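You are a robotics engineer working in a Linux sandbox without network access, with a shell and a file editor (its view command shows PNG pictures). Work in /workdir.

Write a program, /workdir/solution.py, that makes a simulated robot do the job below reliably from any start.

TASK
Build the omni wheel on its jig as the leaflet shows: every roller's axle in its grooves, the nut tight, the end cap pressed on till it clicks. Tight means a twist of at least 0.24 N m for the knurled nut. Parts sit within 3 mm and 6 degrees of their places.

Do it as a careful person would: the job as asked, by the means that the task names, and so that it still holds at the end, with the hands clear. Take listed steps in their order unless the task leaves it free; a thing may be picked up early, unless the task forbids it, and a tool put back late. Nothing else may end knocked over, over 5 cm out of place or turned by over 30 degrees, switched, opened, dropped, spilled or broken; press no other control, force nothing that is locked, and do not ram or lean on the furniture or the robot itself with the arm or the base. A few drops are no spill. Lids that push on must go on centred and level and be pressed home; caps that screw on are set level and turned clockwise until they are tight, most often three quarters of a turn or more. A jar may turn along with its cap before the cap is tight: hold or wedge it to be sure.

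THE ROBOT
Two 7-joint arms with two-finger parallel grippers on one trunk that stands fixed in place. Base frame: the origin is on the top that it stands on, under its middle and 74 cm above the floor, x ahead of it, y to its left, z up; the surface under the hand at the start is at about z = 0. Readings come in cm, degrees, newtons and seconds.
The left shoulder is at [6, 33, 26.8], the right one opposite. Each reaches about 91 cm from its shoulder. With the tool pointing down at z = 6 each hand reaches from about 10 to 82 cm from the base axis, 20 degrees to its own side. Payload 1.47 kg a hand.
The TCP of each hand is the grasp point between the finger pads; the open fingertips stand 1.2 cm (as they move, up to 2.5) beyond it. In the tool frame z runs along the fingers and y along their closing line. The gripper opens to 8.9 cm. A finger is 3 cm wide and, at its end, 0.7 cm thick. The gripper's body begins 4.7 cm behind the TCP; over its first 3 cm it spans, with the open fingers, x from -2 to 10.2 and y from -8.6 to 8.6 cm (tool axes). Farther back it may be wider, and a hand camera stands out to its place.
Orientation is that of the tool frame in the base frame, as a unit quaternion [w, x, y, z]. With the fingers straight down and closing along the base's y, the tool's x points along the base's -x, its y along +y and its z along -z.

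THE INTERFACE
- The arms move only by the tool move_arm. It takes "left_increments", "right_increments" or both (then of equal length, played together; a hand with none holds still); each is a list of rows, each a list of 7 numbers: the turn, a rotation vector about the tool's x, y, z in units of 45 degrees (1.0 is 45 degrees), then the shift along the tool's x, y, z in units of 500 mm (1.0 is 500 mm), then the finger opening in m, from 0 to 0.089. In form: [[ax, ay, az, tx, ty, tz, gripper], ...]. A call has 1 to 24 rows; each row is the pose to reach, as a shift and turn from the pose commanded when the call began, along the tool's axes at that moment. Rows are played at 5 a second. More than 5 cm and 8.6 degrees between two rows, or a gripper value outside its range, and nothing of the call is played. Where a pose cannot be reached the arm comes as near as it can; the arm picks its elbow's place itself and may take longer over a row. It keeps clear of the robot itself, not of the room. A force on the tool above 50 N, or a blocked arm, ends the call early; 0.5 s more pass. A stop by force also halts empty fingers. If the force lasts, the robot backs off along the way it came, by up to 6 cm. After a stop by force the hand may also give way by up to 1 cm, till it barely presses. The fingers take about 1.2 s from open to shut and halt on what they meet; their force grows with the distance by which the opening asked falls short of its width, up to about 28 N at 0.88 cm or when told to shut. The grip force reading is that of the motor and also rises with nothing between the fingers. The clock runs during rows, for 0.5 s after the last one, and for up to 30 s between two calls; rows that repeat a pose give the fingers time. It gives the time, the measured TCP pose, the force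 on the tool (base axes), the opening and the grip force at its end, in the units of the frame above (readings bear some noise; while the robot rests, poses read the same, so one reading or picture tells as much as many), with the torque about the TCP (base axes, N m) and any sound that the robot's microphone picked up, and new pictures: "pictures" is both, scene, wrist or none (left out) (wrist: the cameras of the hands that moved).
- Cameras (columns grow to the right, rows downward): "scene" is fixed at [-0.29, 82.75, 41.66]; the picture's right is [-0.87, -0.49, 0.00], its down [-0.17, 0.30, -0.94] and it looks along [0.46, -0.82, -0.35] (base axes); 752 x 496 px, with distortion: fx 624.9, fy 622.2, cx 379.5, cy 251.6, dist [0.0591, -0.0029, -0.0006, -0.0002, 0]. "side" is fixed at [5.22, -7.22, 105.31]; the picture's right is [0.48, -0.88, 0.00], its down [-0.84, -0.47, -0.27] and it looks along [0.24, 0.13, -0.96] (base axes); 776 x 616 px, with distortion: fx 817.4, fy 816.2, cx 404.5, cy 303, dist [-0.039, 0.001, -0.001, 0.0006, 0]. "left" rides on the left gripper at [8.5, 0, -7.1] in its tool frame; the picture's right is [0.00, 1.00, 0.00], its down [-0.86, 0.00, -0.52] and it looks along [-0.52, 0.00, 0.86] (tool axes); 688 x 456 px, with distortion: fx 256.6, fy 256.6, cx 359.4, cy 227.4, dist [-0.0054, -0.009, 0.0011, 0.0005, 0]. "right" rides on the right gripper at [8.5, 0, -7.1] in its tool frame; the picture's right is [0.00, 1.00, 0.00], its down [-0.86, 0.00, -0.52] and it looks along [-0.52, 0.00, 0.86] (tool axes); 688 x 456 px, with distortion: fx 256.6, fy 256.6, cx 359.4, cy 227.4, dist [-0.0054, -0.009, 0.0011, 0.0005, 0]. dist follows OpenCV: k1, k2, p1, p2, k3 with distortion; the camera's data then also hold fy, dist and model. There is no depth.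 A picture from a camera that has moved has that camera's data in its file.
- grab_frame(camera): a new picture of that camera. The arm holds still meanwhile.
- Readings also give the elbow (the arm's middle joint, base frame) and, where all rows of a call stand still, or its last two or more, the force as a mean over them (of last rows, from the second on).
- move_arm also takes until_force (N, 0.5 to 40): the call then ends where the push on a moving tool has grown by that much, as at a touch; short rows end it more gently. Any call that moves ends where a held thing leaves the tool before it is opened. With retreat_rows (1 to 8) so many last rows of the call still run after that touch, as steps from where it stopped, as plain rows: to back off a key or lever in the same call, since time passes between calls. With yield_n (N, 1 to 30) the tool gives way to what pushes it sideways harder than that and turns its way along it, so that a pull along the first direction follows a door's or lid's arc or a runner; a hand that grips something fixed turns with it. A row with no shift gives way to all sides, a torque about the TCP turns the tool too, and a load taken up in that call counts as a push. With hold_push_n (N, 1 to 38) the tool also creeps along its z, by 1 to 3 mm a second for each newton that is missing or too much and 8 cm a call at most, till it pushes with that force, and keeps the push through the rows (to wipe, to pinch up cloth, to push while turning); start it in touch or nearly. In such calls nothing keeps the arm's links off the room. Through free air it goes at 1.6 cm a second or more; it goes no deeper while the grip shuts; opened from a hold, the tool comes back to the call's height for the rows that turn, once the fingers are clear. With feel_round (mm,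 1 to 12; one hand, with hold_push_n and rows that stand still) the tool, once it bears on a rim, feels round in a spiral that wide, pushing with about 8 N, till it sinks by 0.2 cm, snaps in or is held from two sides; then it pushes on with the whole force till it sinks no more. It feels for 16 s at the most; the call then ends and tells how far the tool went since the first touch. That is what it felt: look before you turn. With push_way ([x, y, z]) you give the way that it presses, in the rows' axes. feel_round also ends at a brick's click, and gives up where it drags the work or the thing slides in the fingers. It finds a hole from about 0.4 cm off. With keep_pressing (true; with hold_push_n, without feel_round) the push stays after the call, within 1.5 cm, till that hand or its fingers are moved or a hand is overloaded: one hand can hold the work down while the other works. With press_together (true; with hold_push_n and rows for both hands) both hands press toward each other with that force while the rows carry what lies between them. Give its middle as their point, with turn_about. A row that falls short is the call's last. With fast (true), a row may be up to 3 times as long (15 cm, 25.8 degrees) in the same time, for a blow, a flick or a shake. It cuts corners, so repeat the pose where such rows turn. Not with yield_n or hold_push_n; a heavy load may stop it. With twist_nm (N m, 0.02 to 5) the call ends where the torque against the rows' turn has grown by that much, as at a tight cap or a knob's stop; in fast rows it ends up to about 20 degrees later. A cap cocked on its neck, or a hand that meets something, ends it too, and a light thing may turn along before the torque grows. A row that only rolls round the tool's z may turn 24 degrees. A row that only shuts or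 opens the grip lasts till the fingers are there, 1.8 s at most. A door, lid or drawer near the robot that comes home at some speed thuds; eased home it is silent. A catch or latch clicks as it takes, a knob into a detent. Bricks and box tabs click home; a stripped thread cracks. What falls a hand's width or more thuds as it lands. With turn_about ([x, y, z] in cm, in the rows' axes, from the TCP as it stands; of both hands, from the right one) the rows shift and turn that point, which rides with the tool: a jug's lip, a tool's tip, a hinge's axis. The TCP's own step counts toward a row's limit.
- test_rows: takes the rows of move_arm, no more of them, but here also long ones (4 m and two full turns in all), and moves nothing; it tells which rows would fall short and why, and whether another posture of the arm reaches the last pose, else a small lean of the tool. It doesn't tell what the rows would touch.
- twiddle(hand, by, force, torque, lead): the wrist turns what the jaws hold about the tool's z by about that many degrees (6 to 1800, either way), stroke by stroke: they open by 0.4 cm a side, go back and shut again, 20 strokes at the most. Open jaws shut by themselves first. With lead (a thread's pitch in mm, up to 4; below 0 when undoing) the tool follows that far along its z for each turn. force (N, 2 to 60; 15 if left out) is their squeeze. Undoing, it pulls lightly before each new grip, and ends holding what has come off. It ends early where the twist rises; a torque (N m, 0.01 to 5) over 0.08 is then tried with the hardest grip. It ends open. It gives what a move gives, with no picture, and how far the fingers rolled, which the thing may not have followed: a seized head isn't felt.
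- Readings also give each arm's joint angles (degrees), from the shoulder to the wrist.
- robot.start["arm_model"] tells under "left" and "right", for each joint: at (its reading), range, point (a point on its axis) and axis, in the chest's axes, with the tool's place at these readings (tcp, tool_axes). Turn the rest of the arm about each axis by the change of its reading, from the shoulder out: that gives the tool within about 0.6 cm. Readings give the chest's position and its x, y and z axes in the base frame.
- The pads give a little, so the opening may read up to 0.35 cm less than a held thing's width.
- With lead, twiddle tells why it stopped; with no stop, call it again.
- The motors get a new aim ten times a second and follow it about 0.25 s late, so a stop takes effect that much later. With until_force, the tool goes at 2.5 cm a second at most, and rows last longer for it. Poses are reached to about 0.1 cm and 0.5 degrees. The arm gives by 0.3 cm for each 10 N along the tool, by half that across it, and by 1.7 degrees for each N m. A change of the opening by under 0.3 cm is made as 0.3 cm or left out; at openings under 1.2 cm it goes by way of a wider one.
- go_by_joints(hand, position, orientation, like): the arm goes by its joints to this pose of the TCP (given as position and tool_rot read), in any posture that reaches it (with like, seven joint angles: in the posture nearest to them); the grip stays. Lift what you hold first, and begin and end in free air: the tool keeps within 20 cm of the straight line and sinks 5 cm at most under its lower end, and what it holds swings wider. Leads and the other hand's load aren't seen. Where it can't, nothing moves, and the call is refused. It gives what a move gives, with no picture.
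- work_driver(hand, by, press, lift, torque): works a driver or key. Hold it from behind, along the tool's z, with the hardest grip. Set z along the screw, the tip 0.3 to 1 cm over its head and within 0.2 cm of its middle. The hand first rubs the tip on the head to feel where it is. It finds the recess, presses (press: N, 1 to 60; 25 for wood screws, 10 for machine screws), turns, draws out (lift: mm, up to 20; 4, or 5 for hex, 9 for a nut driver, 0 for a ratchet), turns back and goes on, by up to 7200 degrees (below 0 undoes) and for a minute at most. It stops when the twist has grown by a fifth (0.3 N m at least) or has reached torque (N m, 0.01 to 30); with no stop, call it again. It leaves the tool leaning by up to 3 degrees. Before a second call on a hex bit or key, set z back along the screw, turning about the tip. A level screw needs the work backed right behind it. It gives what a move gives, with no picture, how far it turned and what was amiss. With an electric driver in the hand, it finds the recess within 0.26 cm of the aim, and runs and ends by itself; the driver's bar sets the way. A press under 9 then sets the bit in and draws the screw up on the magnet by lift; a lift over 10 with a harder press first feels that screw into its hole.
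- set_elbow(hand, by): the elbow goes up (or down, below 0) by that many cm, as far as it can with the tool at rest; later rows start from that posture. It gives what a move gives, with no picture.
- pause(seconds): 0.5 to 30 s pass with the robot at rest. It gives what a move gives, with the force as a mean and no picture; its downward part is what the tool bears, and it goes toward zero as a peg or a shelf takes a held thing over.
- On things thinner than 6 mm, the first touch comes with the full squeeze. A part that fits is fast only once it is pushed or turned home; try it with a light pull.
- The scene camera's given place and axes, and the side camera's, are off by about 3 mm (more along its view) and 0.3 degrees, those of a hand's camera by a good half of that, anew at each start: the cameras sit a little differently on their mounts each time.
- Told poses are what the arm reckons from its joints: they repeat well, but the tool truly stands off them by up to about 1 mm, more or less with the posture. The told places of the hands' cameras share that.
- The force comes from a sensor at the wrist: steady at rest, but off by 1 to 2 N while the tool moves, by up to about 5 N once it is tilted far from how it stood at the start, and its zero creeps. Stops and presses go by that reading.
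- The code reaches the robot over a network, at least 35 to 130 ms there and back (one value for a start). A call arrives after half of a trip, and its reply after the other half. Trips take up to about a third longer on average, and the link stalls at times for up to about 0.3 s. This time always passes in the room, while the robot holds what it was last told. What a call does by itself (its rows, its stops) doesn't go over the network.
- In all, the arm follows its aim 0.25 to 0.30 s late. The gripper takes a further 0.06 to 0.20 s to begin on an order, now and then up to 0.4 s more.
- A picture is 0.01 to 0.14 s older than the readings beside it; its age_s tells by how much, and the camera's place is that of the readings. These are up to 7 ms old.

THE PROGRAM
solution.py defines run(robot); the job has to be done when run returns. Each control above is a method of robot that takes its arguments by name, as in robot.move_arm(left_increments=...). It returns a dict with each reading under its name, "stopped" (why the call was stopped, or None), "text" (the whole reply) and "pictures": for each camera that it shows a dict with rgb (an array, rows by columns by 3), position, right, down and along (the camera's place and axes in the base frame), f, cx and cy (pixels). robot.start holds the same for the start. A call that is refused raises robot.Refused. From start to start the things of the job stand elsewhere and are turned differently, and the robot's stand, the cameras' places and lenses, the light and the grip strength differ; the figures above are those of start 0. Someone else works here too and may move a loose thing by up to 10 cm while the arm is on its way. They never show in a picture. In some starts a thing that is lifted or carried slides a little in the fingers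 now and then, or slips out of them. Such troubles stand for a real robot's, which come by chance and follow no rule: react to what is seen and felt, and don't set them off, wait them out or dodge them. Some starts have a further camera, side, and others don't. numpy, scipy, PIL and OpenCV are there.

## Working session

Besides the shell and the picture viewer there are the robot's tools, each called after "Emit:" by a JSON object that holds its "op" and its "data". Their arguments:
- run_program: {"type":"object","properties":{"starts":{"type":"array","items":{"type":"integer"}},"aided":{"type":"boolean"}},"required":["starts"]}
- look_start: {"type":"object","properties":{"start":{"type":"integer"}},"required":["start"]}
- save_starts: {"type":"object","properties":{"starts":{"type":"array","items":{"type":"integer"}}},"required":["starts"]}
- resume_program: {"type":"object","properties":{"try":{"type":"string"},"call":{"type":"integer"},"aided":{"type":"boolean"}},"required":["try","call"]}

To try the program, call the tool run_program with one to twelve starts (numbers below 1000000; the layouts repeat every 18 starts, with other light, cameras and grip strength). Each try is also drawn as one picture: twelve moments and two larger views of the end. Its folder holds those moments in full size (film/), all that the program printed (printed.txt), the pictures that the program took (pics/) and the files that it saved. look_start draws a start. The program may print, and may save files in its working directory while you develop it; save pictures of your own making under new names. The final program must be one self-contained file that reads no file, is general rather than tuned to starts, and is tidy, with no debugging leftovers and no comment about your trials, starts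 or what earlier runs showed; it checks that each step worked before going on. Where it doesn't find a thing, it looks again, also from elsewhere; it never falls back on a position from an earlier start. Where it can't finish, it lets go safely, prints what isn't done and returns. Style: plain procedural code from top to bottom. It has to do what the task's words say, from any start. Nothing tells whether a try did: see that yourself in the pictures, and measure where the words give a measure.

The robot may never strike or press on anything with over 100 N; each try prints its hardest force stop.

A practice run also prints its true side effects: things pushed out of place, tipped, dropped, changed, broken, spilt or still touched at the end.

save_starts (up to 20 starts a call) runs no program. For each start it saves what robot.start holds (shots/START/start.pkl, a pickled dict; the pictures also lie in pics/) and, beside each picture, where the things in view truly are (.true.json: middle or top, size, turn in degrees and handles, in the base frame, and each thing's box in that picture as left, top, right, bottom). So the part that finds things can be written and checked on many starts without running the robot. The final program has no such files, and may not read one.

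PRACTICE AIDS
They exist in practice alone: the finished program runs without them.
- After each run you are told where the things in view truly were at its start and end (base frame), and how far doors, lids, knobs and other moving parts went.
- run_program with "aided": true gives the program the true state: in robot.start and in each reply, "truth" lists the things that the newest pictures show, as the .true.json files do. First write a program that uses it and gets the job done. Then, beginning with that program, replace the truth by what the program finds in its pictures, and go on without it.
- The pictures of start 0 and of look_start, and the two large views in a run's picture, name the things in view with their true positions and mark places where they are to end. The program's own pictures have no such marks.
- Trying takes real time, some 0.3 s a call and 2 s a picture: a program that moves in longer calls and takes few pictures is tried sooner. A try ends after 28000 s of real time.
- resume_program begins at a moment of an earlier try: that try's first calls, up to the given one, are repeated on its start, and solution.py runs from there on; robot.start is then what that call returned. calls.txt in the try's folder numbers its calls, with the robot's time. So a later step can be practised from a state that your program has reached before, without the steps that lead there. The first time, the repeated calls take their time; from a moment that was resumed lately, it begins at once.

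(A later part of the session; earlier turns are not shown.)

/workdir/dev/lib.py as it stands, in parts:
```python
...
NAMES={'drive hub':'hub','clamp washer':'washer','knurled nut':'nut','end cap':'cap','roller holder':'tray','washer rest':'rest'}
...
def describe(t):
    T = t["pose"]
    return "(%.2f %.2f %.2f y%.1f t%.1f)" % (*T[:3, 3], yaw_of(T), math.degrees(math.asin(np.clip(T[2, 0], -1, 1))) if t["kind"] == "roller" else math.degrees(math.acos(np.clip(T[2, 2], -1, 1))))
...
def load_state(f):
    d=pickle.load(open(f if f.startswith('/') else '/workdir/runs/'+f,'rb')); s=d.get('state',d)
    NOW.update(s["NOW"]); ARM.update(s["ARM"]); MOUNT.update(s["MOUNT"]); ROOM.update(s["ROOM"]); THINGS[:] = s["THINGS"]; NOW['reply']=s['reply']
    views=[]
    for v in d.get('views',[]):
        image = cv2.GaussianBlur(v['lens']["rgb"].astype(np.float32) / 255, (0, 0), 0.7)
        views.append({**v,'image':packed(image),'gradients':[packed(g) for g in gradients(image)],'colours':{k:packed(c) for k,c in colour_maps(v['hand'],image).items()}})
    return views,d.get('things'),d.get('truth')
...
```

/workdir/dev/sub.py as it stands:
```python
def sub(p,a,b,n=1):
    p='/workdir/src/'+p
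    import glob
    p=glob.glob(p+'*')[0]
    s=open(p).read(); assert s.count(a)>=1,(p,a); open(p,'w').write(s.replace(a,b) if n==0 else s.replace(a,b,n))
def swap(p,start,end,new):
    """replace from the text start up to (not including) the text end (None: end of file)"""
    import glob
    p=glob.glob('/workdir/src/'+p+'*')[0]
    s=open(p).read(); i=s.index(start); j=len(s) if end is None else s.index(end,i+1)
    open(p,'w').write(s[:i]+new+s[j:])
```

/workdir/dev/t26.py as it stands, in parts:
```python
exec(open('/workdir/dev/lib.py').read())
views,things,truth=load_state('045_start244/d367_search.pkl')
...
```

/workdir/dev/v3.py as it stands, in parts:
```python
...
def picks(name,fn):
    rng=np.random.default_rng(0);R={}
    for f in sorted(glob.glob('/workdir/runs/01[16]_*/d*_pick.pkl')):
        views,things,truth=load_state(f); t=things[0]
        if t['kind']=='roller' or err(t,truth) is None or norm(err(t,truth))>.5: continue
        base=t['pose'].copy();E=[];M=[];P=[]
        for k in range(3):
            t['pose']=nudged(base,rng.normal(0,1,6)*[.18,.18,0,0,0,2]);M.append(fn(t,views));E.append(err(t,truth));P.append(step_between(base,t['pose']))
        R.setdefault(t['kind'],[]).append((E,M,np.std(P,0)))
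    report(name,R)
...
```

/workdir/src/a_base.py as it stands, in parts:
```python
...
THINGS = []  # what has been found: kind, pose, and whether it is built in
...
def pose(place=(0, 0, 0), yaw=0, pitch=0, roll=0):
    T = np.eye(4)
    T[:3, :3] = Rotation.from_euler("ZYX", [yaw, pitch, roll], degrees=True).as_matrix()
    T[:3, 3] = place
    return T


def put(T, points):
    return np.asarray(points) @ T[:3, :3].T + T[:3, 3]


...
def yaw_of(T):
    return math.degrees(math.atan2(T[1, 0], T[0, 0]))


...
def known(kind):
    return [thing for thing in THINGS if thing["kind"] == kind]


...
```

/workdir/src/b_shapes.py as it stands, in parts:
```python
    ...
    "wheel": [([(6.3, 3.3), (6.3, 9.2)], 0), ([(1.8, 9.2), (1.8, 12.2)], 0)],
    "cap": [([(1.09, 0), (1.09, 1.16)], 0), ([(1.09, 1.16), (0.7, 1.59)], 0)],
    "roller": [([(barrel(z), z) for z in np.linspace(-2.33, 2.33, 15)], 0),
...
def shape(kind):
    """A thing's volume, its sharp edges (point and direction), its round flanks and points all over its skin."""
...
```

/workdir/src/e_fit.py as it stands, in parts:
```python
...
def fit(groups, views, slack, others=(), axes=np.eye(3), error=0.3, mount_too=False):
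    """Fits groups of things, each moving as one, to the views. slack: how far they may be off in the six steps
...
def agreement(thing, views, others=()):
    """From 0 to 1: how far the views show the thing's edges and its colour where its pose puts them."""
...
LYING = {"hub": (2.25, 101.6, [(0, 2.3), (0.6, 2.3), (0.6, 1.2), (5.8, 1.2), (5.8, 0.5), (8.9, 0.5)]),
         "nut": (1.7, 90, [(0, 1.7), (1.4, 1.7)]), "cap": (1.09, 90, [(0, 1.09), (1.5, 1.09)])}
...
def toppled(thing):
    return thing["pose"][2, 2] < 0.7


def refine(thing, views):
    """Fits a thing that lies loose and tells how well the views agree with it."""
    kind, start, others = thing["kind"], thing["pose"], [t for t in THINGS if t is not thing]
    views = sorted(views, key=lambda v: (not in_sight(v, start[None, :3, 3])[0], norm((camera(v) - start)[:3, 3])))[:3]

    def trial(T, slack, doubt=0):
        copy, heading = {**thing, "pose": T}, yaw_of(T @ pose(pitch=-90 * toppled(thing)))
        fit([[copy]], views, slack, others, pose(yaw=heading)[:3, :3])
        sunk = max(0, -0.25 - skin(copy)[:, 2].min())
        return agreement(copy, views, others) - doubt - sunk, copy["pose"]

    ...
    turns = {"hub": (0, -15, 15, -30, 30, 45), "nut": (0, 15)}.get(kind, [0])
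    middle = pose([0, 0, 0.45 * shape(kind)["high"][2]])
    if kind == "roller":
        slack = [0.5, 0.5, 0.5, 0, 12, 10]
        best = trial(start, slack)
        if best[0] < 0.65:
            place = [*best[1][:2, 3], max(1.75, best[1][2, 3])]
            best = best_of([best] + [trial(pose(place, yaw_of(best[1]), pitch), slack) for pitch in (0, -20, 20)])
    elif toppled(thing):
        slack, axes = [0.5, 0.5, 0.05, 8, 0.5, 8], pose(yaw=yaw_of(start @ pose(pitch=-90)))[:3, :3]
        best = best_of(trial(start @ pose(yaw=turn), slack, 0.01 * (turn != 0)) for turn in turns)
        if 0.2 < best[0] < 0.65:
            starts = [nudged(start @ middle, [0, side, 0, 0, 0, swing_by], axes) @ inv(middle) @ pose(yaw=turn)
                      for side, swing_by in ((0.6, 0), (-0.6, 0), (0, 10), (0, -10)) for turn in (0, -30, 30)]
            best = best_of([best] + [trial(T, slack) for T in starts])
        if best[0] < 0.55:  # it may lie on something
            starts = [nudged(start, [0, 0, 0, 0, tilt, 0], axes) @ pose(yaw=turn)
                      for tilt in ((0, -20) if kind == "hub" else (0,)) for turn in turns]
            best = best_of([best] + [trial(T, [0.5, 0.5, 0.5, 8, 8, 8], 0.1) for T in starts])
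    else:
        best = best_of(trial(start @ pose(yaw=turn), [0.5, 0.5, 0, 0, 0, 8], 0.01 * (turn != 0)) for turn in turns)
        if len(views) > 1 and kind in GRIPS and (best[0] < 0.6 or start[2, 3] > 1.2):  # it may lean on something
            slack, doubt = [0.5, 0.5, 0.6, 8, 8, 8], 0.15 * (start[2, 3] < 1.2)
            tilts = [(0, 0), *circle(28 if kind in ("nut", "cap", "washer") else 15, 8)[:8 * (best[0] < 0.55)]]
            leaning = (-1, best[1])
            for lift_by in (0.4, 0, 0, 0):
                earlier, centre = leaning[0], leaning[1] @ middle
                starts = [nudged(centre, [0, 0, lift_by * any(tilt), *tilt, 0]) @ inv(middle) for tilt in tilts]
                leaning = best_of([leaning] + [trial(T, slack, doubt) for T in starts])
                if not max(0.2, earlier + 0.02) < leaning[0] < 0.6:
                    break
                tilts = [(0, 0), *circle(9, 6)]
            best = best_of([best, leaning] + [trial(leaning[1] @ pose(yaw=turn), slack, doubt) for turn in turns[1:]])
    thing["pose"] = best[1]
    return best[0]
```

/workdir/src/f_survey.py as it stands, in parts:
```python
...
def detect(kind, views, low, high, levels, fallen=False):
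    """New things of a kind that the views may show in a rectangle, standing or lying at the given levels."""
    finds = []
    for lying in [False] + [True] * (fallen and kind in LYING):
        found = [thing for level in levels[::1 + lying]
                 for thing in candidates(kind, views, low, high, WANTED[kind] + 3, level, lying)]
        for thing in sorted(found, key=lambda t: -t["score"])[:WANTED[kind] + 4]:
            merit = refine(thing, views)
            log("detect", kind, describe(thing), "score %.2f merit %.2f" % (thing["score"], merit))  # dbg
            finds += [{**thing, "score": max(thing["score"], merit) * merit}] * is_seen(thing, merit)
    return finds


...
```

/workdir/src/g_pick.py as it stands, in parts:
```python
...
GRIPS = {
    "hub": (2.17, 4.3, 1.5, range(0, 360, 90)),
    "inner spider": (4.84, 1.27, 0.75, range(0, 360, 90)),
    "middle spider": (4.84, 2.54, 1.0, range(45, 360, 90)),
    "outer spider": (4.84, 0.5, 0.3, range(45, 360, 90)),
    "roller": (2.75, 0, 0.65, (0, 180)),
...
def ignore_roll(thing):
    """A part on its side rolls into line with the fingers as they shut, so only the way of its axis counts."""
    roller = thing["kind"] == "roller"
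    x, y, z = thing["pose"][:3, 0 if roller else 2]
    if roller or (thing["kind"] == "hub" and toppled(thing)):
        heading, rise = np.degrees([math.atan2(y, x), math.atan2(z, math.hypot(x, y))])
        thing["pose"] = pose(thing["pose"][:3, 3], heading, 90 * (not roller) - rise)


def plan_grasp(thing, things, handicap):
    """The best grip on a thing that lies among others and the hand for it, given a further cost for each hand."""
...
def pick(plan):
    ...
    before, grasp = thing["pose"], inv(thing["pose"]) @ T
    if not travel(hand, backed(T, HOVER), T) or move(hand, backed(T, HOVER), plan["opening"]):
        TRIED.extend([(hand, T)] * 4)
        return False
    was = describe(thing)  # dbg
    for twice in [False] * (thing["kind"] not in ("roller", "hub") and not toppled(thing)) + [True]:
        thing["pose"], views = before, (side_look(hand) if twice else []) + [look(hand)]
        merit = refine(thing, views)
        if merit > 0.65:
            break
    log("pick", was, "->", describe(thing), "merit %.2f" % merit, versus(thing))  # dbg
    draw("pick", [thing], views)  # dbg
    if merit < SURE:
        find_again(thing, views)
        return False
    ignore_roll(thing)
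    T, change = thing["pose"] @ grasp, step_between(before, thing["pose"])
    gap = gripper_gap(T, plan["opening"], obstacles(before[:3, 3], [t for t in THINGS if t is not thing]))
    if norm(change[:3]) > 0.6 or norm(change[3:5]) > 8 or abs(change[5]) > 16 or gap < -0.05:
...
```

```bash
cd /workdir && W=200 python3 dev/ev.py 045_start239 690 1160 | grep -v "detect\|turn in seat\|wheel \[\|aim \|miss \|travel\|REFUSED\|low way" | cut -c1-190 | head -150
```

```text
== 045_start239
690 move_arm stopped=None | the left tool went since the first touch: [-0.08, -0.23, 0.05]
690 pressed 26 1.14 F [2.2, 1.3, 7.5] M [0.19, 0.0, -0.01] w 2.16
692 spot [34. -8. 0.] cost 1
693 NOTE FORCED DROP cap [32.12 -3.76 19.98]
694 move_arm stopped=None | heard: thud
695 spot [34. -8. 0.] cost 1
695 LOST cap (35.19 -11.03 19.98 y-121.4 t179.0)
703 accept cap (21.21 4.80 0.00 y0.0 t0.0) 1.13
703 plan cap (21.21 4.80 0.00 y0.0 t0.0) cost 63 left (([-0.6, -0. , 2.9]), ([-0., -15., 0.]), 3.8, 'POOR')
703 plan cap (21.21 4.80 0.00 y0.0 t0.0) cost 7 left (([0. , 0. , 2.9]), ([-0., 0., 0.]), 3.8, '')
703 in the way? cap (21.21 4.80 0.00 y0.0 t0.0) 63 7
703 plan cap (21.21 4.80 0.00 y0.0 t0.0) cost 63 left (([-0.6, -0. , 2.9]), ([-0., -15., 0.]), 3.8, 'POOR')
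708 pick (21.21 4.80 0.00 y0.0 t0.0) -> (21.77 4.72 0.00 y0.0 t0.0) merit 0.62 | true-est [-0.47 -0.02 -0.] dyaw -32.0 tilt 180
711 gripped F [0.0, -1.0, -0.3] M [0.13, 0.0, 0.03] w 2.20 20.8 [-0.01 -0.01 0.01 0. -0.17 -0.04]
713 spot [34. -8. 0.] cost 2
716 grip [-0.03 0.03 -0.03 0.15 4.21 -0.46] merit 0.54 0 | true-est [-0.54 -0.03 -0.02] dyaw -32.5 tilt 180
718 set down [0.02 0.01 0.13 -0.09 0.05 -0.04] F [0.0, -0.9, 0.3] M [0.12, 0.02, 0.04] w 2.20
721 plan cap (34.00 -8.00 0.00 y0.0 t0.0) cost 8 left (([0. , 0. , 2.9]), ([30., 0., 0.]), 3.8, '')
725 pick (34.00 -8.00 0.00 y0.0 t0.0) -> (33.69 -7.86 0.00 y0.1 t0.0) merit 0.65
728 gripped F [0.3, -1.1, -0.2] M [0.15, 0.05, 0.0] w 2.16 20.8 [0.01 0.02 0.01 -0.08 -0.14 -0.1]
733 grip [-0.21 0.01 -0.06 0.15 -2.59 0.05] merit 0.53 0 | true-est [-0.38 -0.26 -0.04] dyaw -31.6 tilt 180
736 grip [-0.02 0. -0.01 0.01 -0.79 0.] merit 0.52 0 | true-est [-0.38 -0.19 -0.01] dyaw -31.3 tilt 177
740 move_arm stopped=None | the left tool went since the first touch: [0.05, -0.25, -0.08]
740 pressed 14 0.80 F [0.3, 0.9, 5.9] M [0.12, 0.04, -0.02] w 2.16
741 pressed 20 0.59 F [-2.0, -0.2, 19.2] M [0.16, 0.18, -0.01] w 2.16
742 move_arm stopped=None | the left tool went since the first touch: [-0.15, 0.09, 0.0]
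742 pressed 26 0.62 F [-0.1, -4.3, 7.4] M [0.06, -0.02, 0.0] w 2.20
747 grip [0.42 0.01 -0.61 -0.36 -6.54 -0.56] merit 0.54 5 | true-est [0.07 0.01 -0.43] dyaw -33.2 tilt 173
750 grip [0.02 0.02 -0.03 -0.18 0.23 -0.27] merit 0.57 0 | true-est [0.05 -0.05 -0.47] dyaw -33.7 tilt 177
754 move_arm stopped=None | the left tool went since the first touch: [-0.25, -0.12, -0.02]
754 pressed 14 1.27 F [1.8, -2.1, 6.4] M [0.06, -0.03, -0.02] w 2.16
755 pressed 20 1.11 F [-1.2, 0.6, 20.3] M [0.09, 0.16, -0.03] w 2.16
756 move_arm stopped=None | the left tool went since the first touch: [-0.12, -0.22, 0.01]
756 pressed 26 1.12 F [2.1, -0.2, 6.1] M [0.09, 0.0, -0.03] w 2.16
758 spot [34. -8. 0.] cost 2
761 grip [-0.05 0.01 -0.06 0.26 -3.1 0.54] merit 0.58 0 | true-est [0.03 -0.13 -0.29] dyaw -33.6 tilt 177
762 set down [0.03 -0.01 0.79 -0.03 -0.08 0.1] F [0.0, -0.4, 0.6] M [0.1, 0.02, -0.02] w 2.16
765 plan cap (34.00 -8.00 0.00 y0.0 t0.0) cost 15 left (([0. , 0. , 2.9]), ([15., 0., 0.]), 3.8, '')
773 pick (34.00 -8.00 0.00 y0.0 t0.0) -> (33.98 -8.05 0.45 y1.0 t1.7) merit 0.66
776 gripped F [0.1, -0.7, 0.2] M [0.1, -0.01, -0.01] w 2.20 20.2 [0. -0.07 0.03 0.18 0.06 0.12]
781 grip [0.05 0.05 -0.01 0.03 1.88 -0.01] merit 0.70 0 | true-est [0.02 -0.07 -0.48] dyaw -34.8 tilt 178
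784 grip [0.02 0. -0.02 0.11 0.31 -0.04] merit 0.70 0 | true-est [0.03 -0.09 -0.46] dyaw -34.8 tilt 179
788 move_arm stopped=None | the left tool went since the first touch: [0.0, 0.03, -0.25]
788 pressed 14 1.04 F [-1.3, -1.3, 8.3] M [0.09, 0.06, 0.0] w 2.11
789 pressed 20 1.00 F [-2.1, 1.7, 20.8] M [0.25, 0.09, 0.0] w 2.11
790 move_arm stopped=None | the left tool went since the first touch: [-0.24, 0.11, 0.03]
790 pressed 26 1.03 F [-0.9, -3.8, 7.3] M [0.05, 0.0, -0.01] w 2.11
795 grip [-0.67 0. 1.02 0. 11.9 0.] merit 0.50 10 | true-est [-0.95 -0.27 0.81] dyaw 41.6 tilt 179
798 grip [-0.02 -0.02 0.02 0.16 -0.54 -0.36] merit 0.53 0 | true-est [-1.07 -0.26 0.65] dyaw 41.7 tilt 169
802 move_arm stopped=stopped in row 4 (left hand): it sank and bears again, or is held from two sides; the commanded pose is now the measured one | the left tool went since the first touch: 
802 pressed 14 -0.95 F [-1.2, 0.2, 1.2] M [0.16, 0.01, 0.03] w 2.11
803 pressed 20 -1.01 F [-5.1, 4.1, 19.6] M [0.35, 0.03, 0.08] w 2.16
804 move_arm stopped=None | the left tool went since the first touch: [0.15, -0.01, 0.07]
804 pressed 26 -0.98 F [-6.2, -0.1, 8.7] M [0.23, 0.14, 0.1] w 2.16
806 spot [34. -8. 0.] cost 2
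809 grip [0.62 0. -1.24 -0.15 -14.48 -0.01] merit 0.54 16 | true-est [0.03 0.03 -0.38] dyaw 40.5 tilt 167
811 set down [-0. 0.01 0.39 -0.18 -0.12 -0.01] F [0.2, -0.9, 0.0] M [0.12, 0.03, 0.0] w 2.16
814 plan cap (34.00 -8.00 0.00 y-45.0 t0.0) cost 16 right (([0. , 0. , 2.9]), ([120., 0., 0.]), 3.8, '')
819 pick (34.00 -8.00 0.00 y-45.0 t0.0) -> (33.97 -7.69 0.00 y-45.0 t0.0) merit 0.69
822 gripped F [0.3, 0.1, 1.1] M [0.0, 0.05, -0.01] w 2.16 21.0 [-0.01 0.04 -0.02 -0.07 0.09 0.26]
825 NOTE FORCED DROP cap [31.05 0.18 19.97]
827 LOST cap (28.29 7.62 19.97 y-105.0 t179.9)
837 accept cap (30.74 0.67 9.39 y-0.2 t4.5) 1.03
837 plan cap (30.74 0.67 9.39 y-0.2 t4.5) cost 8 right (([-0. , -0. , 2.9]), ([15., 0., 0.]), 3.8, '')
840 pick (30.74 0.67 9.39 y-0.2 t4.5) -> (30.70 0.66 9.39 y-1.5 t4.5) merit 0.66 | true-est [0.04 -0.02 -0.48] dyaw -5.5 tilt 176
843 gripped F [-0.4, -0.1, 1.1] M [0.03, -0.04, 0.0] w 2.04 23.5 [0.02 0.04 -0.04 0.13 -0.04 -0.06]
845 spot [34. -8. 0.] cost 1
848 grip [0.02 0.01 -0. -0.02 0.29 0.] merit 0.62 0 | true-est [-0.03 -0.03 -0.41] dyaw -7.9 tilt 180
850 set down [-0.01 0. 0.43 -0.08 0.36 -0.18] F [0.0, 0.1, 1.4] M [-0.02, 0.01, 0.0] w 2.04
853 plan cap (34.00 -8.00 0.00 y0.0 t0.0) cost 22 right (([0. , 0. , 2.9]), ([0., 0., 0.]), 3.8, '')
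861 pick (34.00 -8.00 0.00 y0.0 t0.0) -> (34.04 -7.95 0.53 y1.0 t1.3) merit 0.65 | true-est [0.08 -0.06 -0.53] dyaw -9.0 tilt 180
864 gripped F [-0.2, -0.6, 1.4] M [0.12, -0.05, 0.0] w 2.16 19.2 [0.01 0.03 -0.04 -0. 0.13 -0.11]
869 grip [0.09 0.02 0.01 -0.08 1.66 0.02] merit 0.65 0 | true-est [0.14 -0.09 -0.56] dyaw -8.9 tilt 179
872 grip [0. 0. -0. -0.18 0.39 0.05] merit 0.67 0 | true-est [0.08 -0.03 -0.53] dyaw -8.5 tilt 179
876 move_arm stopped=None | the right tool went since the first touch: [0.01, 0.14, -0.18]
876 pressed 14 1.17 F [-2.0, -1.8, 8.7] M [0.02, 0.05, -0.01] w 2.09
877 pressed 20 1.13 F [-1.9, -2.5, 19.5] M [-0.07, 0.12, 0.0] w 2.04
878 move_arm stopped=None | the right tool went since the first touch: [-0.08, -0.33, 0.03]
878 pressed 26 1.17 F [2.5, -0.7, 8.1] M [0.03, -0.12, 0.0] w 2.04
883 grip [-0.13 -0.01 -0.06 -0.03 1.87 0.01] merit 0.62 0 | true-est [0.01 -0.02 -0.4] dyaw -20.3 tilt 179
886 grip [0.02 0. -0.02 0.11 -0.13 -0.06] merit 0.64 0 | true-est [0.01 -0.01 -0.38] dyaw -20.7 tilt 179
890 move_arm stopped=None | the right tool went since the first touch: [-0.29, -0.05, 0.01]
890 pressed 14 1.25 F [1.9, -3.3, 10.3] M [0.04, -0.12, 0.0] w 2.04
891 pressed 20 1.20 F [-0.2, -3.2, 18.8] M [-0.05, -0.06, -0.01] w 2.04
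892 move_arm stopped=None | the right tool went since the first touch: [-0.12, -0.21, 0.02]
892 pressed 26 1.22 F [3.2, -0.8, 9.0] M [0.03, -0.03, 0.0] w 2.04
897 grip [0.01 -0.01 -0.01 -0.11 -0.14 0.06] merit 0.60 0 | true-est [0.05 -0.04 -0.47] dyaw -20.8 tilt 179
900 grip [0.01 0.01 -0.01 0.09 0.18 -0.05] merit 0.67 0 | true-est [0.05 -0. -0.47] dyaw -21.4 tilt 179
904 move_arm stopped=None | the right tool went since the first touch: [-0.19, -0.21, 0.0]
904 pressed 14 1.28 F [3.0, -0.7, 9.0] M [-0.02, -0.05, -0.01] w 2.04
905 pressed 20 1.23 F [0.0, -2.5, 19.1] M [-0.09, -0.01, -0.01] w 2.04
906 move_arm stopped=None | the right tool went since the first touch: [-0.27, 0.13, 0.03]
906 pressed 26 1.26 F [1.1, -3.4, 9.8] M [-0.05, -0.04, -0.02] w 2.04
908 spot [34. -8. 0.] cost 1
911 grip [-0. -0. -0.01 0. -0.43 0.] merit 0.60 0 | true-est [0.06 0.01 -0.5] dyaw -21.0 tilt 179
913 set down [0.05 0.04 0.46 -0.04 -0.29 -0.03] F [0.2, -0.2, 1.5] M [0.04, 0.03, -0.01] w 2.04
916 plan cap (34.00 -8.00 1.59 y0.0 t180.0) cost 164 left (([0.9, -0.5, -1.4]), ([-30., -48., 180.]), 3.8, 'POOR')
924 pick (34.00 -8.00 1.59 y0.0 t180.0) -> (34.07 -7.90 1.51 y-12.4 t171.4) merit 0.76 | true-est [0.1 -0.01 0.08] dyaw -8.6 tilt 180
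924 NOTE plan anew [0.07 0.1 -0.08 -7.37 4.41 -12.09] 2.0
924 plan cap (34.07 -7.90 1.51 y-12.4 t171.4) cost 130 left (([-0.5, 0.9, -1.4]), ([-60., 48., -180.]), 3.8, 'POOR')
925 go over: making room left 0 0
926 go over: making room left 25 0
927 go over: making room left 25 0
927 plan cap (34.07 -7.90 1.51 y-12.4 t171.4) cost 142 right (([-0.3, 1. , -1.4]), ([-75., 48., 180.]), 3.8, 'POOR')
934 pick (34.07 -7.90 1.51 y-12.4 t171.4) -> (34.13 -7.90 1.46 y-50.9 t172.7) merit 0.65 | true-est [0.05 -0.03 0.13] dyaw 29.9 tilt 180
934 NOTE plan anew [0.06 -0.01 -0.05 -1.89 -4.07 -38.59] 1.87
934 plan cap (34.13 -7.90 1.46 y-50.9 t172.7) cost 153 right (([0.6, 1. , -1.5]), ([-120., 48., -180.]), 3.8, 'POOR')
941 pick (34.13 -7.90 1.46 y-50.9 t172.7) -> (34.11 -7.91 1.48 y-52.9 t174.0) merit 0.70 | true-est [0.04 -0.03 0.12] dyaw 31.9 tilt 180
944 gripped F [-0.3, -0.3, 0.4] M [0.01, -0.01, -0.03] w 2.20 20.5 [0.01 0.07 -0.02 -0.14 0.23 -0.02]
946 spot [34. -8. 0.] cost 23
949 grip [-0.01 0.01 -0.22 -0.02 -6.03 0.16] merit 0.59 1 | true-est [-0.02 -0.03 -0.05] dyaw 3.7 tilt 96
951 set down [-0. -0. -0.15 -0.07 0.14 -0.] F [-0.2, -0.1, 0.7] M [-0.04, -0.05, -0.04] w 2.20
954 plan cap (34.00 -8.00 2.11 y-168.8 t96.2) cost 135 right (([0.5, 0.9, -1.4]), ([-120., 48., 180.]), 3.8, 'POOR')
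961 pick (34.00 -8.00 2.11 y-168.8 t96.2) -> (33.72 -8.17 1.04 y-171.3 t99.4) merit 0.41 | true-est [0.09 -0.19 0.19] dyaw 2.3 tilt 87
961 NOTE plan anew [-0.28 -0.17 -1.07 -4.64 5.09 -0.08] 2.0
961 plan cap (33.72 -8.17 1.04 y-171.3 t99.4) cost 400 None None
961 drag cap (33.72 -8.17 1.04 y-171.3 t99.4) [4. 0. 0.] gap 7.63
965 touched [0.07 0.05 -0.03 -0.16 0. 0.08] F [0.2, -0.5, 1.9] M [0.08, 0.01, -0.02] w 1.25
966 dragged [4.06 0.01 -0.06 0. 0. 0.] F [1.2, -0.3, 3.9] M [0.05, 0.13, -0.02] w 1.20
972 LOST cap (35.72 -8.17 1.04 y-171.3 t99.4)
972 accept cap (35.47 -7.41 0.00 y0.0 t0.0) 0.74
972 plan cap (35.47 -7.41 0.00 y0.0 t0.0) cost 25 left (([-0. , 0. , 2.9]), ([-15., 0., 0.]), 3.8, '')
972 plan cap (35.47 -7.41 0.00 y0.0 t0.0) cost 25 left (([-0. , 0. , 2.9]), ([-30., 0., 0.]), 3.8, '')
972 in the way? cap (35.47 -7.41 0.00 y0.0 t0.0) 25 25
972 plan cap (35.47 -7.41 0.00 y0.0 t0.0) cost 25 left (([-0. , 0. , 2.9]), ([-30., 0., 0.]), 3.8, '')
981 pick (35.47 -7.41 0.00 y0.0 t0.0) -> (35.89 -7.61 0.42 y-4.3 t31.6) merit 0.44 | true-est [0. 0.06 -0.] dyaw 19.3 tilt 87
981 NOTE plan anew [0.43 -0.2 0.42 -9.45 -30.2 -6.49] -0.22
981 plan cap (35.89 -7.61 0.42 y-4.3 t31.6) cost 62 left (([1.5, -0.4, 2.2]), ([-15., 45., 0.]), 3.8, 'POOR')
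989 pick (35.89 -7.61 0.42 y-4.3 t31.6) -> (35.83 -7.57 0.42 y-8.4 t31.6) merit 0.40 | true-est [0.05 -0.01 -0.] dyaw 23.4 tilt 87
992 gripped F [-0.5, -1.0, -0.3] M [0.17, -0.04, -0.03] w 2.32 22.1 [0.04 -0.04 0. 0.05 0.14 0.12]
996 set down [0.06 -0.02 0.62 0.01 -0.09 0.05] F [-0.4, -0.6, 0.4] M [0.11, 0.01, -0.09] w 2.32
999 plan cap (36.00 -8.00 0.00 y-8.4 t0.0) cost 16 right (([0. , 0. , 2.9]), ([75., 0., 0.]), 3.8, '')
1000 move_arm stopped=None | left hand out of reach, approached as far as the arm can: row 4 (row 4: the arm is stretched; short by 1.5 cm and 0.0 degrees)
1008 pick (36.00 -8.00 0.00 y-8.4 t0.0) -> (35.57 -7.82 0.00 y-8.4 t0.0) merit 0.38 | true-est [0.03 -0.08 0.3] dyaw 14.4 tilt 87
1011 gripped F [0.4, -0.2, 1.7] M [0.03, 0.05, -0.01] w 2.37 22.6 [0.02 0.04 -0.04 -0.03 0.25 0.03]
1016 grip [-0.29 0.06 -0.22 0.17 -21.62 0.34] merit 0.38 45 | true-est [0.03 -0.03 0.15] dyaw 13.0 tilt 88
1017 spot [34. -8. 0.] cost 1
1020 grip [0.03 0.02 -0.7 -0.05 -32.59 -0.13] merit 0.46 40 | true-est [-0.24 0.28 -0.27] dyaw 14.3 tilt 88
1021 set down [0.02 0.07 1.75 7.48 4.23 0.33] F [0.5, 0.7, 1.4] M [0.01, 0.11, -0.06] w 2.37
1024 plan cap (34.00 -8.00 0.00 y45.0 t0.0) cost 46 right (([0. , 0. , 2.9]), ([45., 0., 0.]), 3.8, '')
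1032 pick (34.00 -8.00 0.00 y45.0 t0.0) -> (33.99 -8.13 0.00 y45.0 t0.0) merit 0.02 | true-est [-0.79 1.13 -0.] dyaw 38.0 tilt 180
1032 LOST cap (33.99 -8.13 0.00 y45.0 t0.0)
1032 accept cap (33.12 -6.93 0.39 y0.6 t0.8) 1.13
1032 plan cap (33.12 -6.93 0.39 y0.6 t0.8) cost 38 right (([0. , 0. , 2.9]), ([90., 0., 0.]), 3.8, '')
1032 plan cap (33.12 -6.93 0.39 y0.6 t0.8) cost 38 right (([0. , 0. , 2.9]), ([90., 0., 0.]), 3.8, '')
1032 in the way? cap (33.12 -6.93 0.39 y0.6 t0.8) 38 38
1032 plan cap (33.12 -6.93 0.39 y0.6 t0.8) cost 38 right (([0. , 0. , 2.9]), ([90., 0., 0.]), 3.8, '')
1036 pick (33.12 -6.93 0.39 y0.6 t0.8) -> (33.15 -6.90 0.39 y0.6 t0.8) merit 0.76 | true-est [0.06 -0.09 -0.39] dyaw -7.6 tilt 180
1039 gripped F [0.3, -0.3, 0.9] M [0.04, 0.05, -0.01] w 2.16 20.3 [0.05 0.01 -0.02 0.04 0.15 0.18]
```

```bash
cd /workdir && python3 - <<'EOF'
import cv2,numpy as np,glob
d='/workdir/runs/045_start239/'
fs=[d+n for n in ('d708_pick0.jpg','d773_pick0.jpg','d819_pick0.jpg','d924_pick0.jpg','d961_pick0.jpg','d961_pick1.jpg','d981_pick0.jpg','d981_pick1.jpg')]
ims=[cv2.resize(cv2.imread(n),(450,450)) for n in fs]
cv2.imwrite('/workdir/pics/a.png',np.vstack([np.hstack(ims[:4]),np.hstack(ims[4:])]))
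EOF
W=200 python3 dev/ev.py 045_start239 575 690 | grep -v "detect\|turn in seat\|wheel \[\|aim \|miss \|travel\|REFUSED\|low way" | cut -c1-170 | head -50
```

```text
== 045_start239
577 pick (19.45 -8.71 -0.00 y-0.0 t0.0) -> (19.51 -8.77 -0.00 y0.0 t0.0) merit 0.84 | true-est [-0.01 0.07 0.] dyaw 37.0 tilt 0
580 gripped F [0.5, -0.3, -0.2] M [0.04, 0.09, -0.01] w 2.16 20.5 [0.03 -0. 0.02 0.26 0.02 0.08]
583 go_by_joints stopped=stopped (left hand): the held thing left the tool; the commanded pose is now the measured one | heard: thud | stopped (left hand): the held thing
583 go over: making room left 25 25
588 LOST cap (27.26 1.44 20.26 y167.4 t179.4)
596 accept cap (15.65 -17.94 -0.00 y-0.0 t0.0) 1.37
596 plan cap (15.65 -17.94 -0.00 y-0.0 t0.0) cost 14 left (([0. , -0. , 2.9]), ([-150., 0., 0.]), 3.8, '')
597 go over: making room left 25 0
598 go over: making room left 25 0
599 go over: making room left 25 0
599 plan cap (15.65 -17.94 -0.00 y-0.0 t0.0) cost 44 left (([0. , -0. , 2.9]), ([-135., 0., 0.]), 3.8, '')
599 go over: making room left 25 0
600 go over: making room left 25 0
601 go over: making room left 25 0
601 plan cap (15.65 -17.94 -0.00 y-0.0 t0.0) cost 72 right (([0.1, 0.3, 3.1]), ([75., 30., 0.]), 3.8, 'POOR')
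605 pick (15.65 -17.94 -0.00 y-0.0 t0.0) -> (15.69 -17.99 -0.00 y-0.0 t0.0) merit 0.97 | true-est [0.01 -0.01 0.] dyaw 1.0 tilt 0
608 gripped F [0.0, 0.1, 1.0] M [0.06, -0.02, -0.01] w 2.20 19.9 [-0.03 0.01 0.01 -0.02 -0.05 0.05]
610 spot [34. -8. 0.] cost 8
613 grip [0.01 0.01 -0.02 -0.03 -0.41 -0.15] merit 0.84 0 | true-est [0.06 -0.07 -0.05] dyaw 1.1 tilt 0
615 set down [0.02 0.07 0.06 0.24 0.08 -0.17] F [0.5, -0.2, 1.1] M [0.01, -0.01, -0.02] w 2.20
618 plan cap (34.00 -8.00 0.00 y-90.0 t0.0) cost 7 right (([0. , 0. , 2.9]), ([105., 0., 0.]), 3.8, '')
622 pick (34.00 -8.00 0.00 y-90.0 t0.0) -> (34.07 -7.94 0.00 y-89.9 t0.0) merit 0.85 | true-est [-0.07 -0.06 -0.] dyaw 0.9 tilt 0
625 gripped F [0.3, -0.1, 0.7] M [0.03, 0.04, -0.02] w 2.16 19.4 [-0. 0.04 0. 0.14 -0.21 -0.01]
627 move_arm stopped=stopped in row 3 (right hand): the held thing left the tool; the commanded pose is now the measured one
627 LOST cap (34.04 -7.95 13.58 y-164.9 t179.7)
637 accept cap (30.96 -6.69 0.00 y0.0 t0.0) 1.48
637 plan cap (30.96 -6.69 0.00 y0.0 t0.0) cost 10 left (([-0. , -0. , 2.9]), ([60., 0., 0.]), 3.8, '')
637 plan cap (30.96 -6.69 0.00 y0.0 t0.0) cost 6 right (([-0. , -0. , 2.9]), ([15., 0., 0.]), 3.8, '')
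637 in the way? cap (30.96 -6.69 0.00 y0.0 t0.0) 10 6
637 plan cap (30.96 -6.69 0.00 y0.0 t0.0) cost 10 left (([-0. , -0. , 2.9]), ([60., 0., 0.]), 3.8, '')
645 pick (30.96 -6.69 0.00 y0.0 t0.0) -> (30.94 -6.66 0.54 y2.0 t1.3) merit 0.67 | true-est [0.05 -0.02 -0.54] dyaw 35.0 tilt 180
648 gripped F [0.2, -0.9, -0.2] M [0.12, 0.04, 0.0] w 2.04 23.5 [0.03 -0.06 0.01 -0.05 -0.14 -0.23]
653 grip [0.09 0.02 0.01 0.11 1.2 -0.02] merit 0.55 0 | true-est [0.06 0.01 -0.51] dyaw 39.2 tilt 179
656 grip [0.01 0.01 -0. -0.21 0.47 0.06] merit 0.52 0 | true-est [0.04 0.01 -0.52] dyaw 39.3 tilt 179
660 move_arm stopped=None | the left tool went since the first touch: [-0.18, 0.06, -0.03]
660 pressed 14 1.32 F [-3.3, -0.9, 7.4] M [0.11, 0.09, -0.01] w 2.04
661 pressed 20 1.11 F [-3.9, 1.4, 19.5] M [0.18, 0.15, -0.01] w 2.04
662 move_arm stopped=None | the left tool went since the first touch: [0.18, 0.08, 0.02]
662 pressed 26 1.13 F [-0.9, 1.8, 8.1] M [0.16, 0.04, -0.01] w 2.04
667 grip [-0.16 0.02 -0.05 0.1 -1.66 -0.] merit 0.51 0 | true-est [-0.04 -0.11 -0.32] dyaw 37.9 tilt 179
670 grip [0. 0. -0.02 0.04 0.6 -0.01] merit 0.51 0 | true-est [0.02 -0.15 -0.4] dyaw 37.9 tilt 178
674 move_arm stopped=None | the left tool went since the first touch: [0.16, 0.19, 0.0]
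674 pressed 14 1.20 F [-2.6, -0.9, 8.6] M [0.08, 0.13, 0.0] w 2.04
675 pressed 20 1.15 F [-1.4, 0.6, 19.2] M [0.16, 0.11, 0.0] w 2.04
676 move_arm stopped=None | the left tool went since the first touch: [-0.19, -0.29, 0.02]
676 pressed 26 1.17 F [0.1, 0.0, 7.4] M [0.14, 0.08, -0.01] w 2.04
681 grip [0.01 -0. -0.02 -0.01 0.56 0.] merit 0.56 0 | true-est [0.01 -0.15 -0.35] dyaw 37.2 tilt 179
684 grip [-0.01 0.02 -0. 0.02 -0.17 -0.] merit 0.51 0 | true-est [-0.01 -0.16 -0.37] dyaw 37.2 tilt 179
688 move_arm stopped=None | the left tool went since the first touch: [-0.16, -0.12, 0.01]
```

View /workdir/pics/a.png

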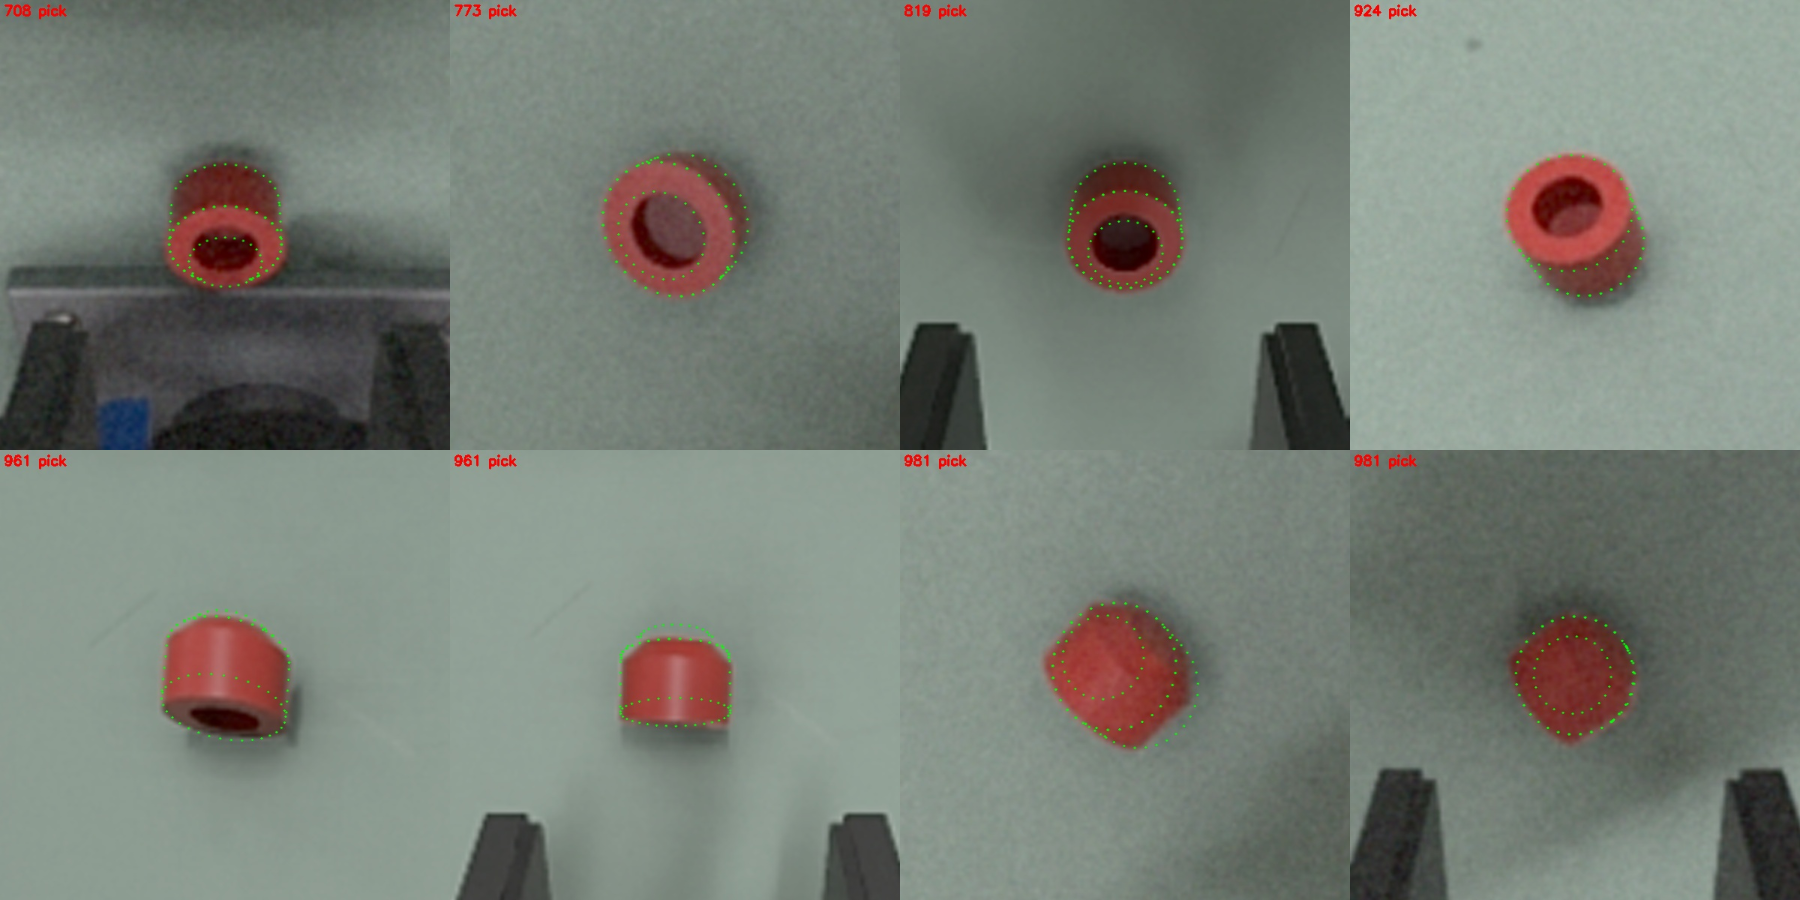

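```bash
cd /workdir && python3 - <<'EOF'
exec(open('dev/sub.py').read())
sub('f', 'max(thing["score"], merit) * merit', 'max(thing["score"], merit + 0.1) * merit')
sub('b', '"cap": [([(1.09, 0), (1.09, 1.16)], 0),', '"cap": [([(1.09, 0), (1.09, 1.16)], 0.63),')
sub('e', '''def refine(thing, views):''', '''def on_side(thing):
    return abs(thing["pose"][2, 2]) < 0.7


def refine(thing, views):''')
sub('e', "yaw_of(T @ pose(pitch=-90 * toppled(thing)))", "yaw_of(T @ pose(pitch=-90 * on_side(thing)))")
sub('e', "    elif toppled(thing):\n", "    elif on_side(thing):\n")
sub('e', '''        if len(views) > 1 and kind in GRIPS and (best[0] < 0.6 or start[2, 3] > 1.2):  # it may lean on something
            slack, doubt = [0.5, 0.5, 0.6, 8, 8, 8], 0.15 * (start[2, 3] < 1.2)
''', '''        aloft = start[2, 3] > 1.2 + 0.6 * toppled(thing)
        if len(views) > 1 and kind in GRIPS and (best[0] < 0.6 or aloft):  # it may lean on something
            slack, doubt = [0.5, 0.5, 0.6, 8, 8, 8], 0.15 * (not aloft)
''')
sub('e', '''    thing["pose"] = best[1]
    return best[0]
''', '''    thing["pose"] = best[1]
    return best[0]


def find_way_up(thing, views, merit):
    """A nut or cap that has fallen may lie any way up. Fits the best way and tells how well the views agree."""
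    kind, start, others = thing["kind"], thing["pose"], [t for t in THINGS if t is not thing]
    half, trials = shape(kind)["high"][2] / 2 - 0.05, [(merit, start)]
    x, y, z = put(start, [0, 0, half])
    ways = [(yaw_of(start), 0, half), (yaw_of(start) + 180, 180, half)]
    ways += [(yaw, 90, LYING[kind][0]) for yaw in range(0, 360, 30)]
    for (yaw, tilt, low), turn, slack in itertools.product(ways, (0, 15)[:1 + (kind == "nut")], (0, 0.5)):
        trial = {**thing, "pose": pose([x, y, z if slack else low], yaw, tilt) @ pose([0, 0, -half], turn)}
        fit([[trial]], views, [0.5, 0.5, slack, 0, 0, 10], others)
        trials.append((agreement(trial, views, others) - slack / 10, trial["pose"]))
    merit, thing["pose"] = max(trials, key=lambda t: t[0] + 0.04 * t[1][:3, 2] @ start[:3, 2])
    return merit
''')
sub('g', '''        if merit > 0.65:
            break
''', '''        if merit > 0.7:
            break
    if merit < 0.7 and thing["kind"] in ("nut", "cap"):
        merit = find_way_up(thing, views, merit)
''')
sub('g', '''    roller = thing["kind"] == "roller"
    x, y, z = thing["pose"][:3, 0 if roller else 2]
    if roller or (thing["kind"] == "hub" and toppled(thing)):
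        heading, rise = np.degrees([math.atan2(y, x), math.atan2(z, math.hypot(x, y))])
        thing["pose"] = pose(thing["pose"][:3, 3], heading, 90 * (not roller) - rise)
''', '''    kind, roller = thing["kind"], thing["kind"] == "roller"
    x, y, z = thing["pose"][:3, 0 if roller else 2]
    if roller or (kind in LYING and on_side(thing)):
        heading, rise = np.degrees([math.atan2(y, x), math.atan2(z, math.hypot(x, y))])
        thing["pose"] = pose(thing["pose"][:3, 3], heading, 90 * (not roller) - rise) @ pose(yaw=-GRIPS[kind][3][0])
''')
EOF
sed -n 1,87p src/a_base.py | grep -n "def pose" -A8; grep -n "def yaw_of" -A3 src/a_base.py
cat > dev/t27.py <<'EOF'
# picks of nut/cap: refine + find_way_up against the truth
exec(open('/workdir/dev/lib.py').read())
kind=sys.argv[1]; MID={'nut':.7,'cap':.8}
for f in sorted(f for g in sys.argv[2].split(',') for f in glob.glob('/workdir/runs/'+g+'_pick.pkl')):
    d=pickle.load(open(f,'rb'))
    if d['things'][0]['kind']!=kind: continue
    tr=[u for u in d['truth'] if NAMES.get(u['name'])==kind]
    if len(sys.argv)>3 and not (tr and tr[0]['tilt']>5): continue
    views,things,truth=load_state(f); t=known(kind)[0]; was=describe(t); t0=time.time()
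    m=refine(t,views); a=describe(t); m2=find_way_up(t,views,m)
    ignore_roll(t)
    _log=log; log=lambda *a:0; p=plan_grasp(t,THINGS,{}); log=_log
    print(f[14:-9],len(views),a,'%.2f ->'%m,describe(t),'%.2f'%m2,tr and (tr[0]['centre']-put(t['pose'],[0,0,MID[kind]]),tr[0]['tilt']),'plan %.0f'%p['cost'],'%.0fs'%(time.time()-t0),flush=True)
EOF
python3 dev/t27.py cap '045_start239/*'
```

```text
24:def pose(place=(0, 0, 0), yaw=0, pitch=0, roll=0):
25-    T = np.eye(4)
26-    T[:3, :3] = Rotation.from_euler("ZYX", [yaw, pitch, roll], degrees=True).as_matrix()
27-    T[:3, 3] = place
28-    return T
29-
30-
31-def put(T, points):
32-    return np.asarray(points) @ T[:3, :3].T + T[:3, 3]
54:def yaw_of(T):
55-    return math.degrees(math.atan2(T[1, 0], T[0, 0]))
56-
57-
045_start239/d1008 2 (35.58 -7.80 0.00 y-8.4 t0.0) 0.38 -> (35.57 -8.66 1.09 y90.5 t90.0) 0.73 (array([ 0.04, -0.04,  0.01]), 87) plan 68 2s
045_start239/d1032 2 (33.94 -8.27 0.00 y45.0 t0.0) 0.02 -> (33.81 -6.42 -0.62 y-62.3 t90.0) 0.11 (array([-0.98,  0.13,  1.42]), 180) plan 400 2s
045_start239/d1036 1 (33.15 -6.90 0.39 y0.7 t0.8) 0.76 -> (33.14 -6.94 1.59 y0.7 t180.0) 0.88 (array([ 0.06, -0.06,  0.01]), 180) plan 146 2s
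045_start239/d1104 2 (32.57 -4.45 0.38 y0.3 t1.7) 0.78 -> (32.56 -4.51 1.59 y0.2 t180.0) 0.88 (array([0.04, 0.01, 0.01]), 180) plan 146 3s
045_start239/d563 2 (19.75 -1.72 0.00 y0.0 t0.0) 0.00 -> (19.75 -1.72 0.00 y0.0 t0.0) 0.00 (array([-0.25, -6.98, -0.  ]), 0) plan 6 2s
045_start239/d577 1 (19.51 -8.77 -0.00 y-0.0 t0.0) 0.85 -> (19.51 -8.77 0.00 y-0.0 t0.0) 0.85 (array([-0.01,  0.07, -0.  ]), 0) plan 6 2s
045_start239/d605 1 (15.69 -17.99 -0.00 y-0.0 t0.0) 0.97 -> (15.69 -17.99 0.00 y-0.0 t0.0) 0.97 (array([ 0.01, -0.01, -0.  ]), 0) plan 14 2s
045_start239/d622 1 (34.07 -7.94 0.00 y-89.9 t0.0) 0.85 -> (34.07 -7.94 0.00 y-90.0 t0.0) 0.85 (array([-0.07, -0.06, -0.  ]), 0) plan 6 1s
045_start239/d645 2 (30.94 -6.67 0.54 y1.1 t1.3) 0.81 -> (30.94 -6.67 0.54 y1.1 t1.3) 0.81 (array([ 0.06, -0.01, -0.54]), 180) plan 7 2s
045_start239/d708 1 (21.77 4.72 0.00 y0.0 t0.0) 0.61 -> (21.37 4.72 1.59 y-0.9 t180.0) 0.95 (array([-0.07, -0.02,  0.01]), 180) plan 158 1s
045_start239/d725 1 (33.65 -7.83 0.00 y0.1 t0.0) 0.54 -> (33.50 -7.96 1.59 y0.1 t180.0) 0.87 [] plan 147 2s
045_start239/d773 2 (33.98 -8.05 0.45 y1.3 t1.7) 0.80 -> (33.98 -8.05 0.45 y1.3 t1.7) 0.80 [] plan 7 2s
045_start239/d819 1 (33.98 -7.68 0.00 y-45.0 t0.0) 0.71 -> (33.92 -7.91 1.59 y-45.0 t180.0) 0.88 [] plan 146 2s
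045_start239/d840 1 (30.70 0.66 9.39 y-2.3 t4.5) 0.67 -> (30.70 0.66 9.39 y-2.3 t4.5) 0.67 (array([ 0.05, -0.02, -0.48]), 176) plan 6 2s
045_start239/d861 2 (34.04 -7.95 0.53 y1.9 t1.3) 0.81 -> (34.04 -7.95 0.53 y1.9 t1.3) 0.81 (array([ 0.07, -0.06, -0.53]), 180) plan 6 2s
045_start239/d924 2 (34.06 -7.91 1.51 y-15.8 t171.4) 0.75 -> (34.07 -7.91 1.59 y-15.7 t180.0) 0.89 (array([ 0.03, -0.09,  0.01]), 180) plan 144 3s
045_start239/d934 2 (34.14 -7.89 1.46 y-53.8 t172.7) 0.62 -> (34.06 -7.98 1.59 y-49.0 t180.0) 0.91 (array([ 0.04, -0.02,  0.01]), 180) plan 146 3s
045_start239/d941 2 (34.12 -7.89 1.48 y-52.3 t174.0) 0.68 -> (34.06 -7.97 1.59 y-54.3 t180.0) 0.90 (array([ 0.04, -0.03,  0.01]), 180) plan 145 3s
045_start239/d961 2 (33.78 -8.34 1.06 y-164.9 t86.4) 0.61 -> (33.78 -8.36 1.09 y101.5 t90.0) 0.65 (array([-0.02, -0.02,  0.01]), 87) plan 400 2s
045_start239/d981 2 (35.88 -7.63 0.42 y-7.1 t31.6) 0.59 -> (35.62 -8.15 1.09 y99.1 t90.0) 0.65 (array([ 0.01, -0.04,  0.01]), 87) plan 80 2s
045_start239/d989 2 (35.54 -7.70 0.25 y-6.4 t18.5) 0.41 -> (35.60 -8.13 1.09 y100.4 t90.0) 0.60 (array([ 0.04, -0.06,  0.01]), 87) plan 80 2s
```

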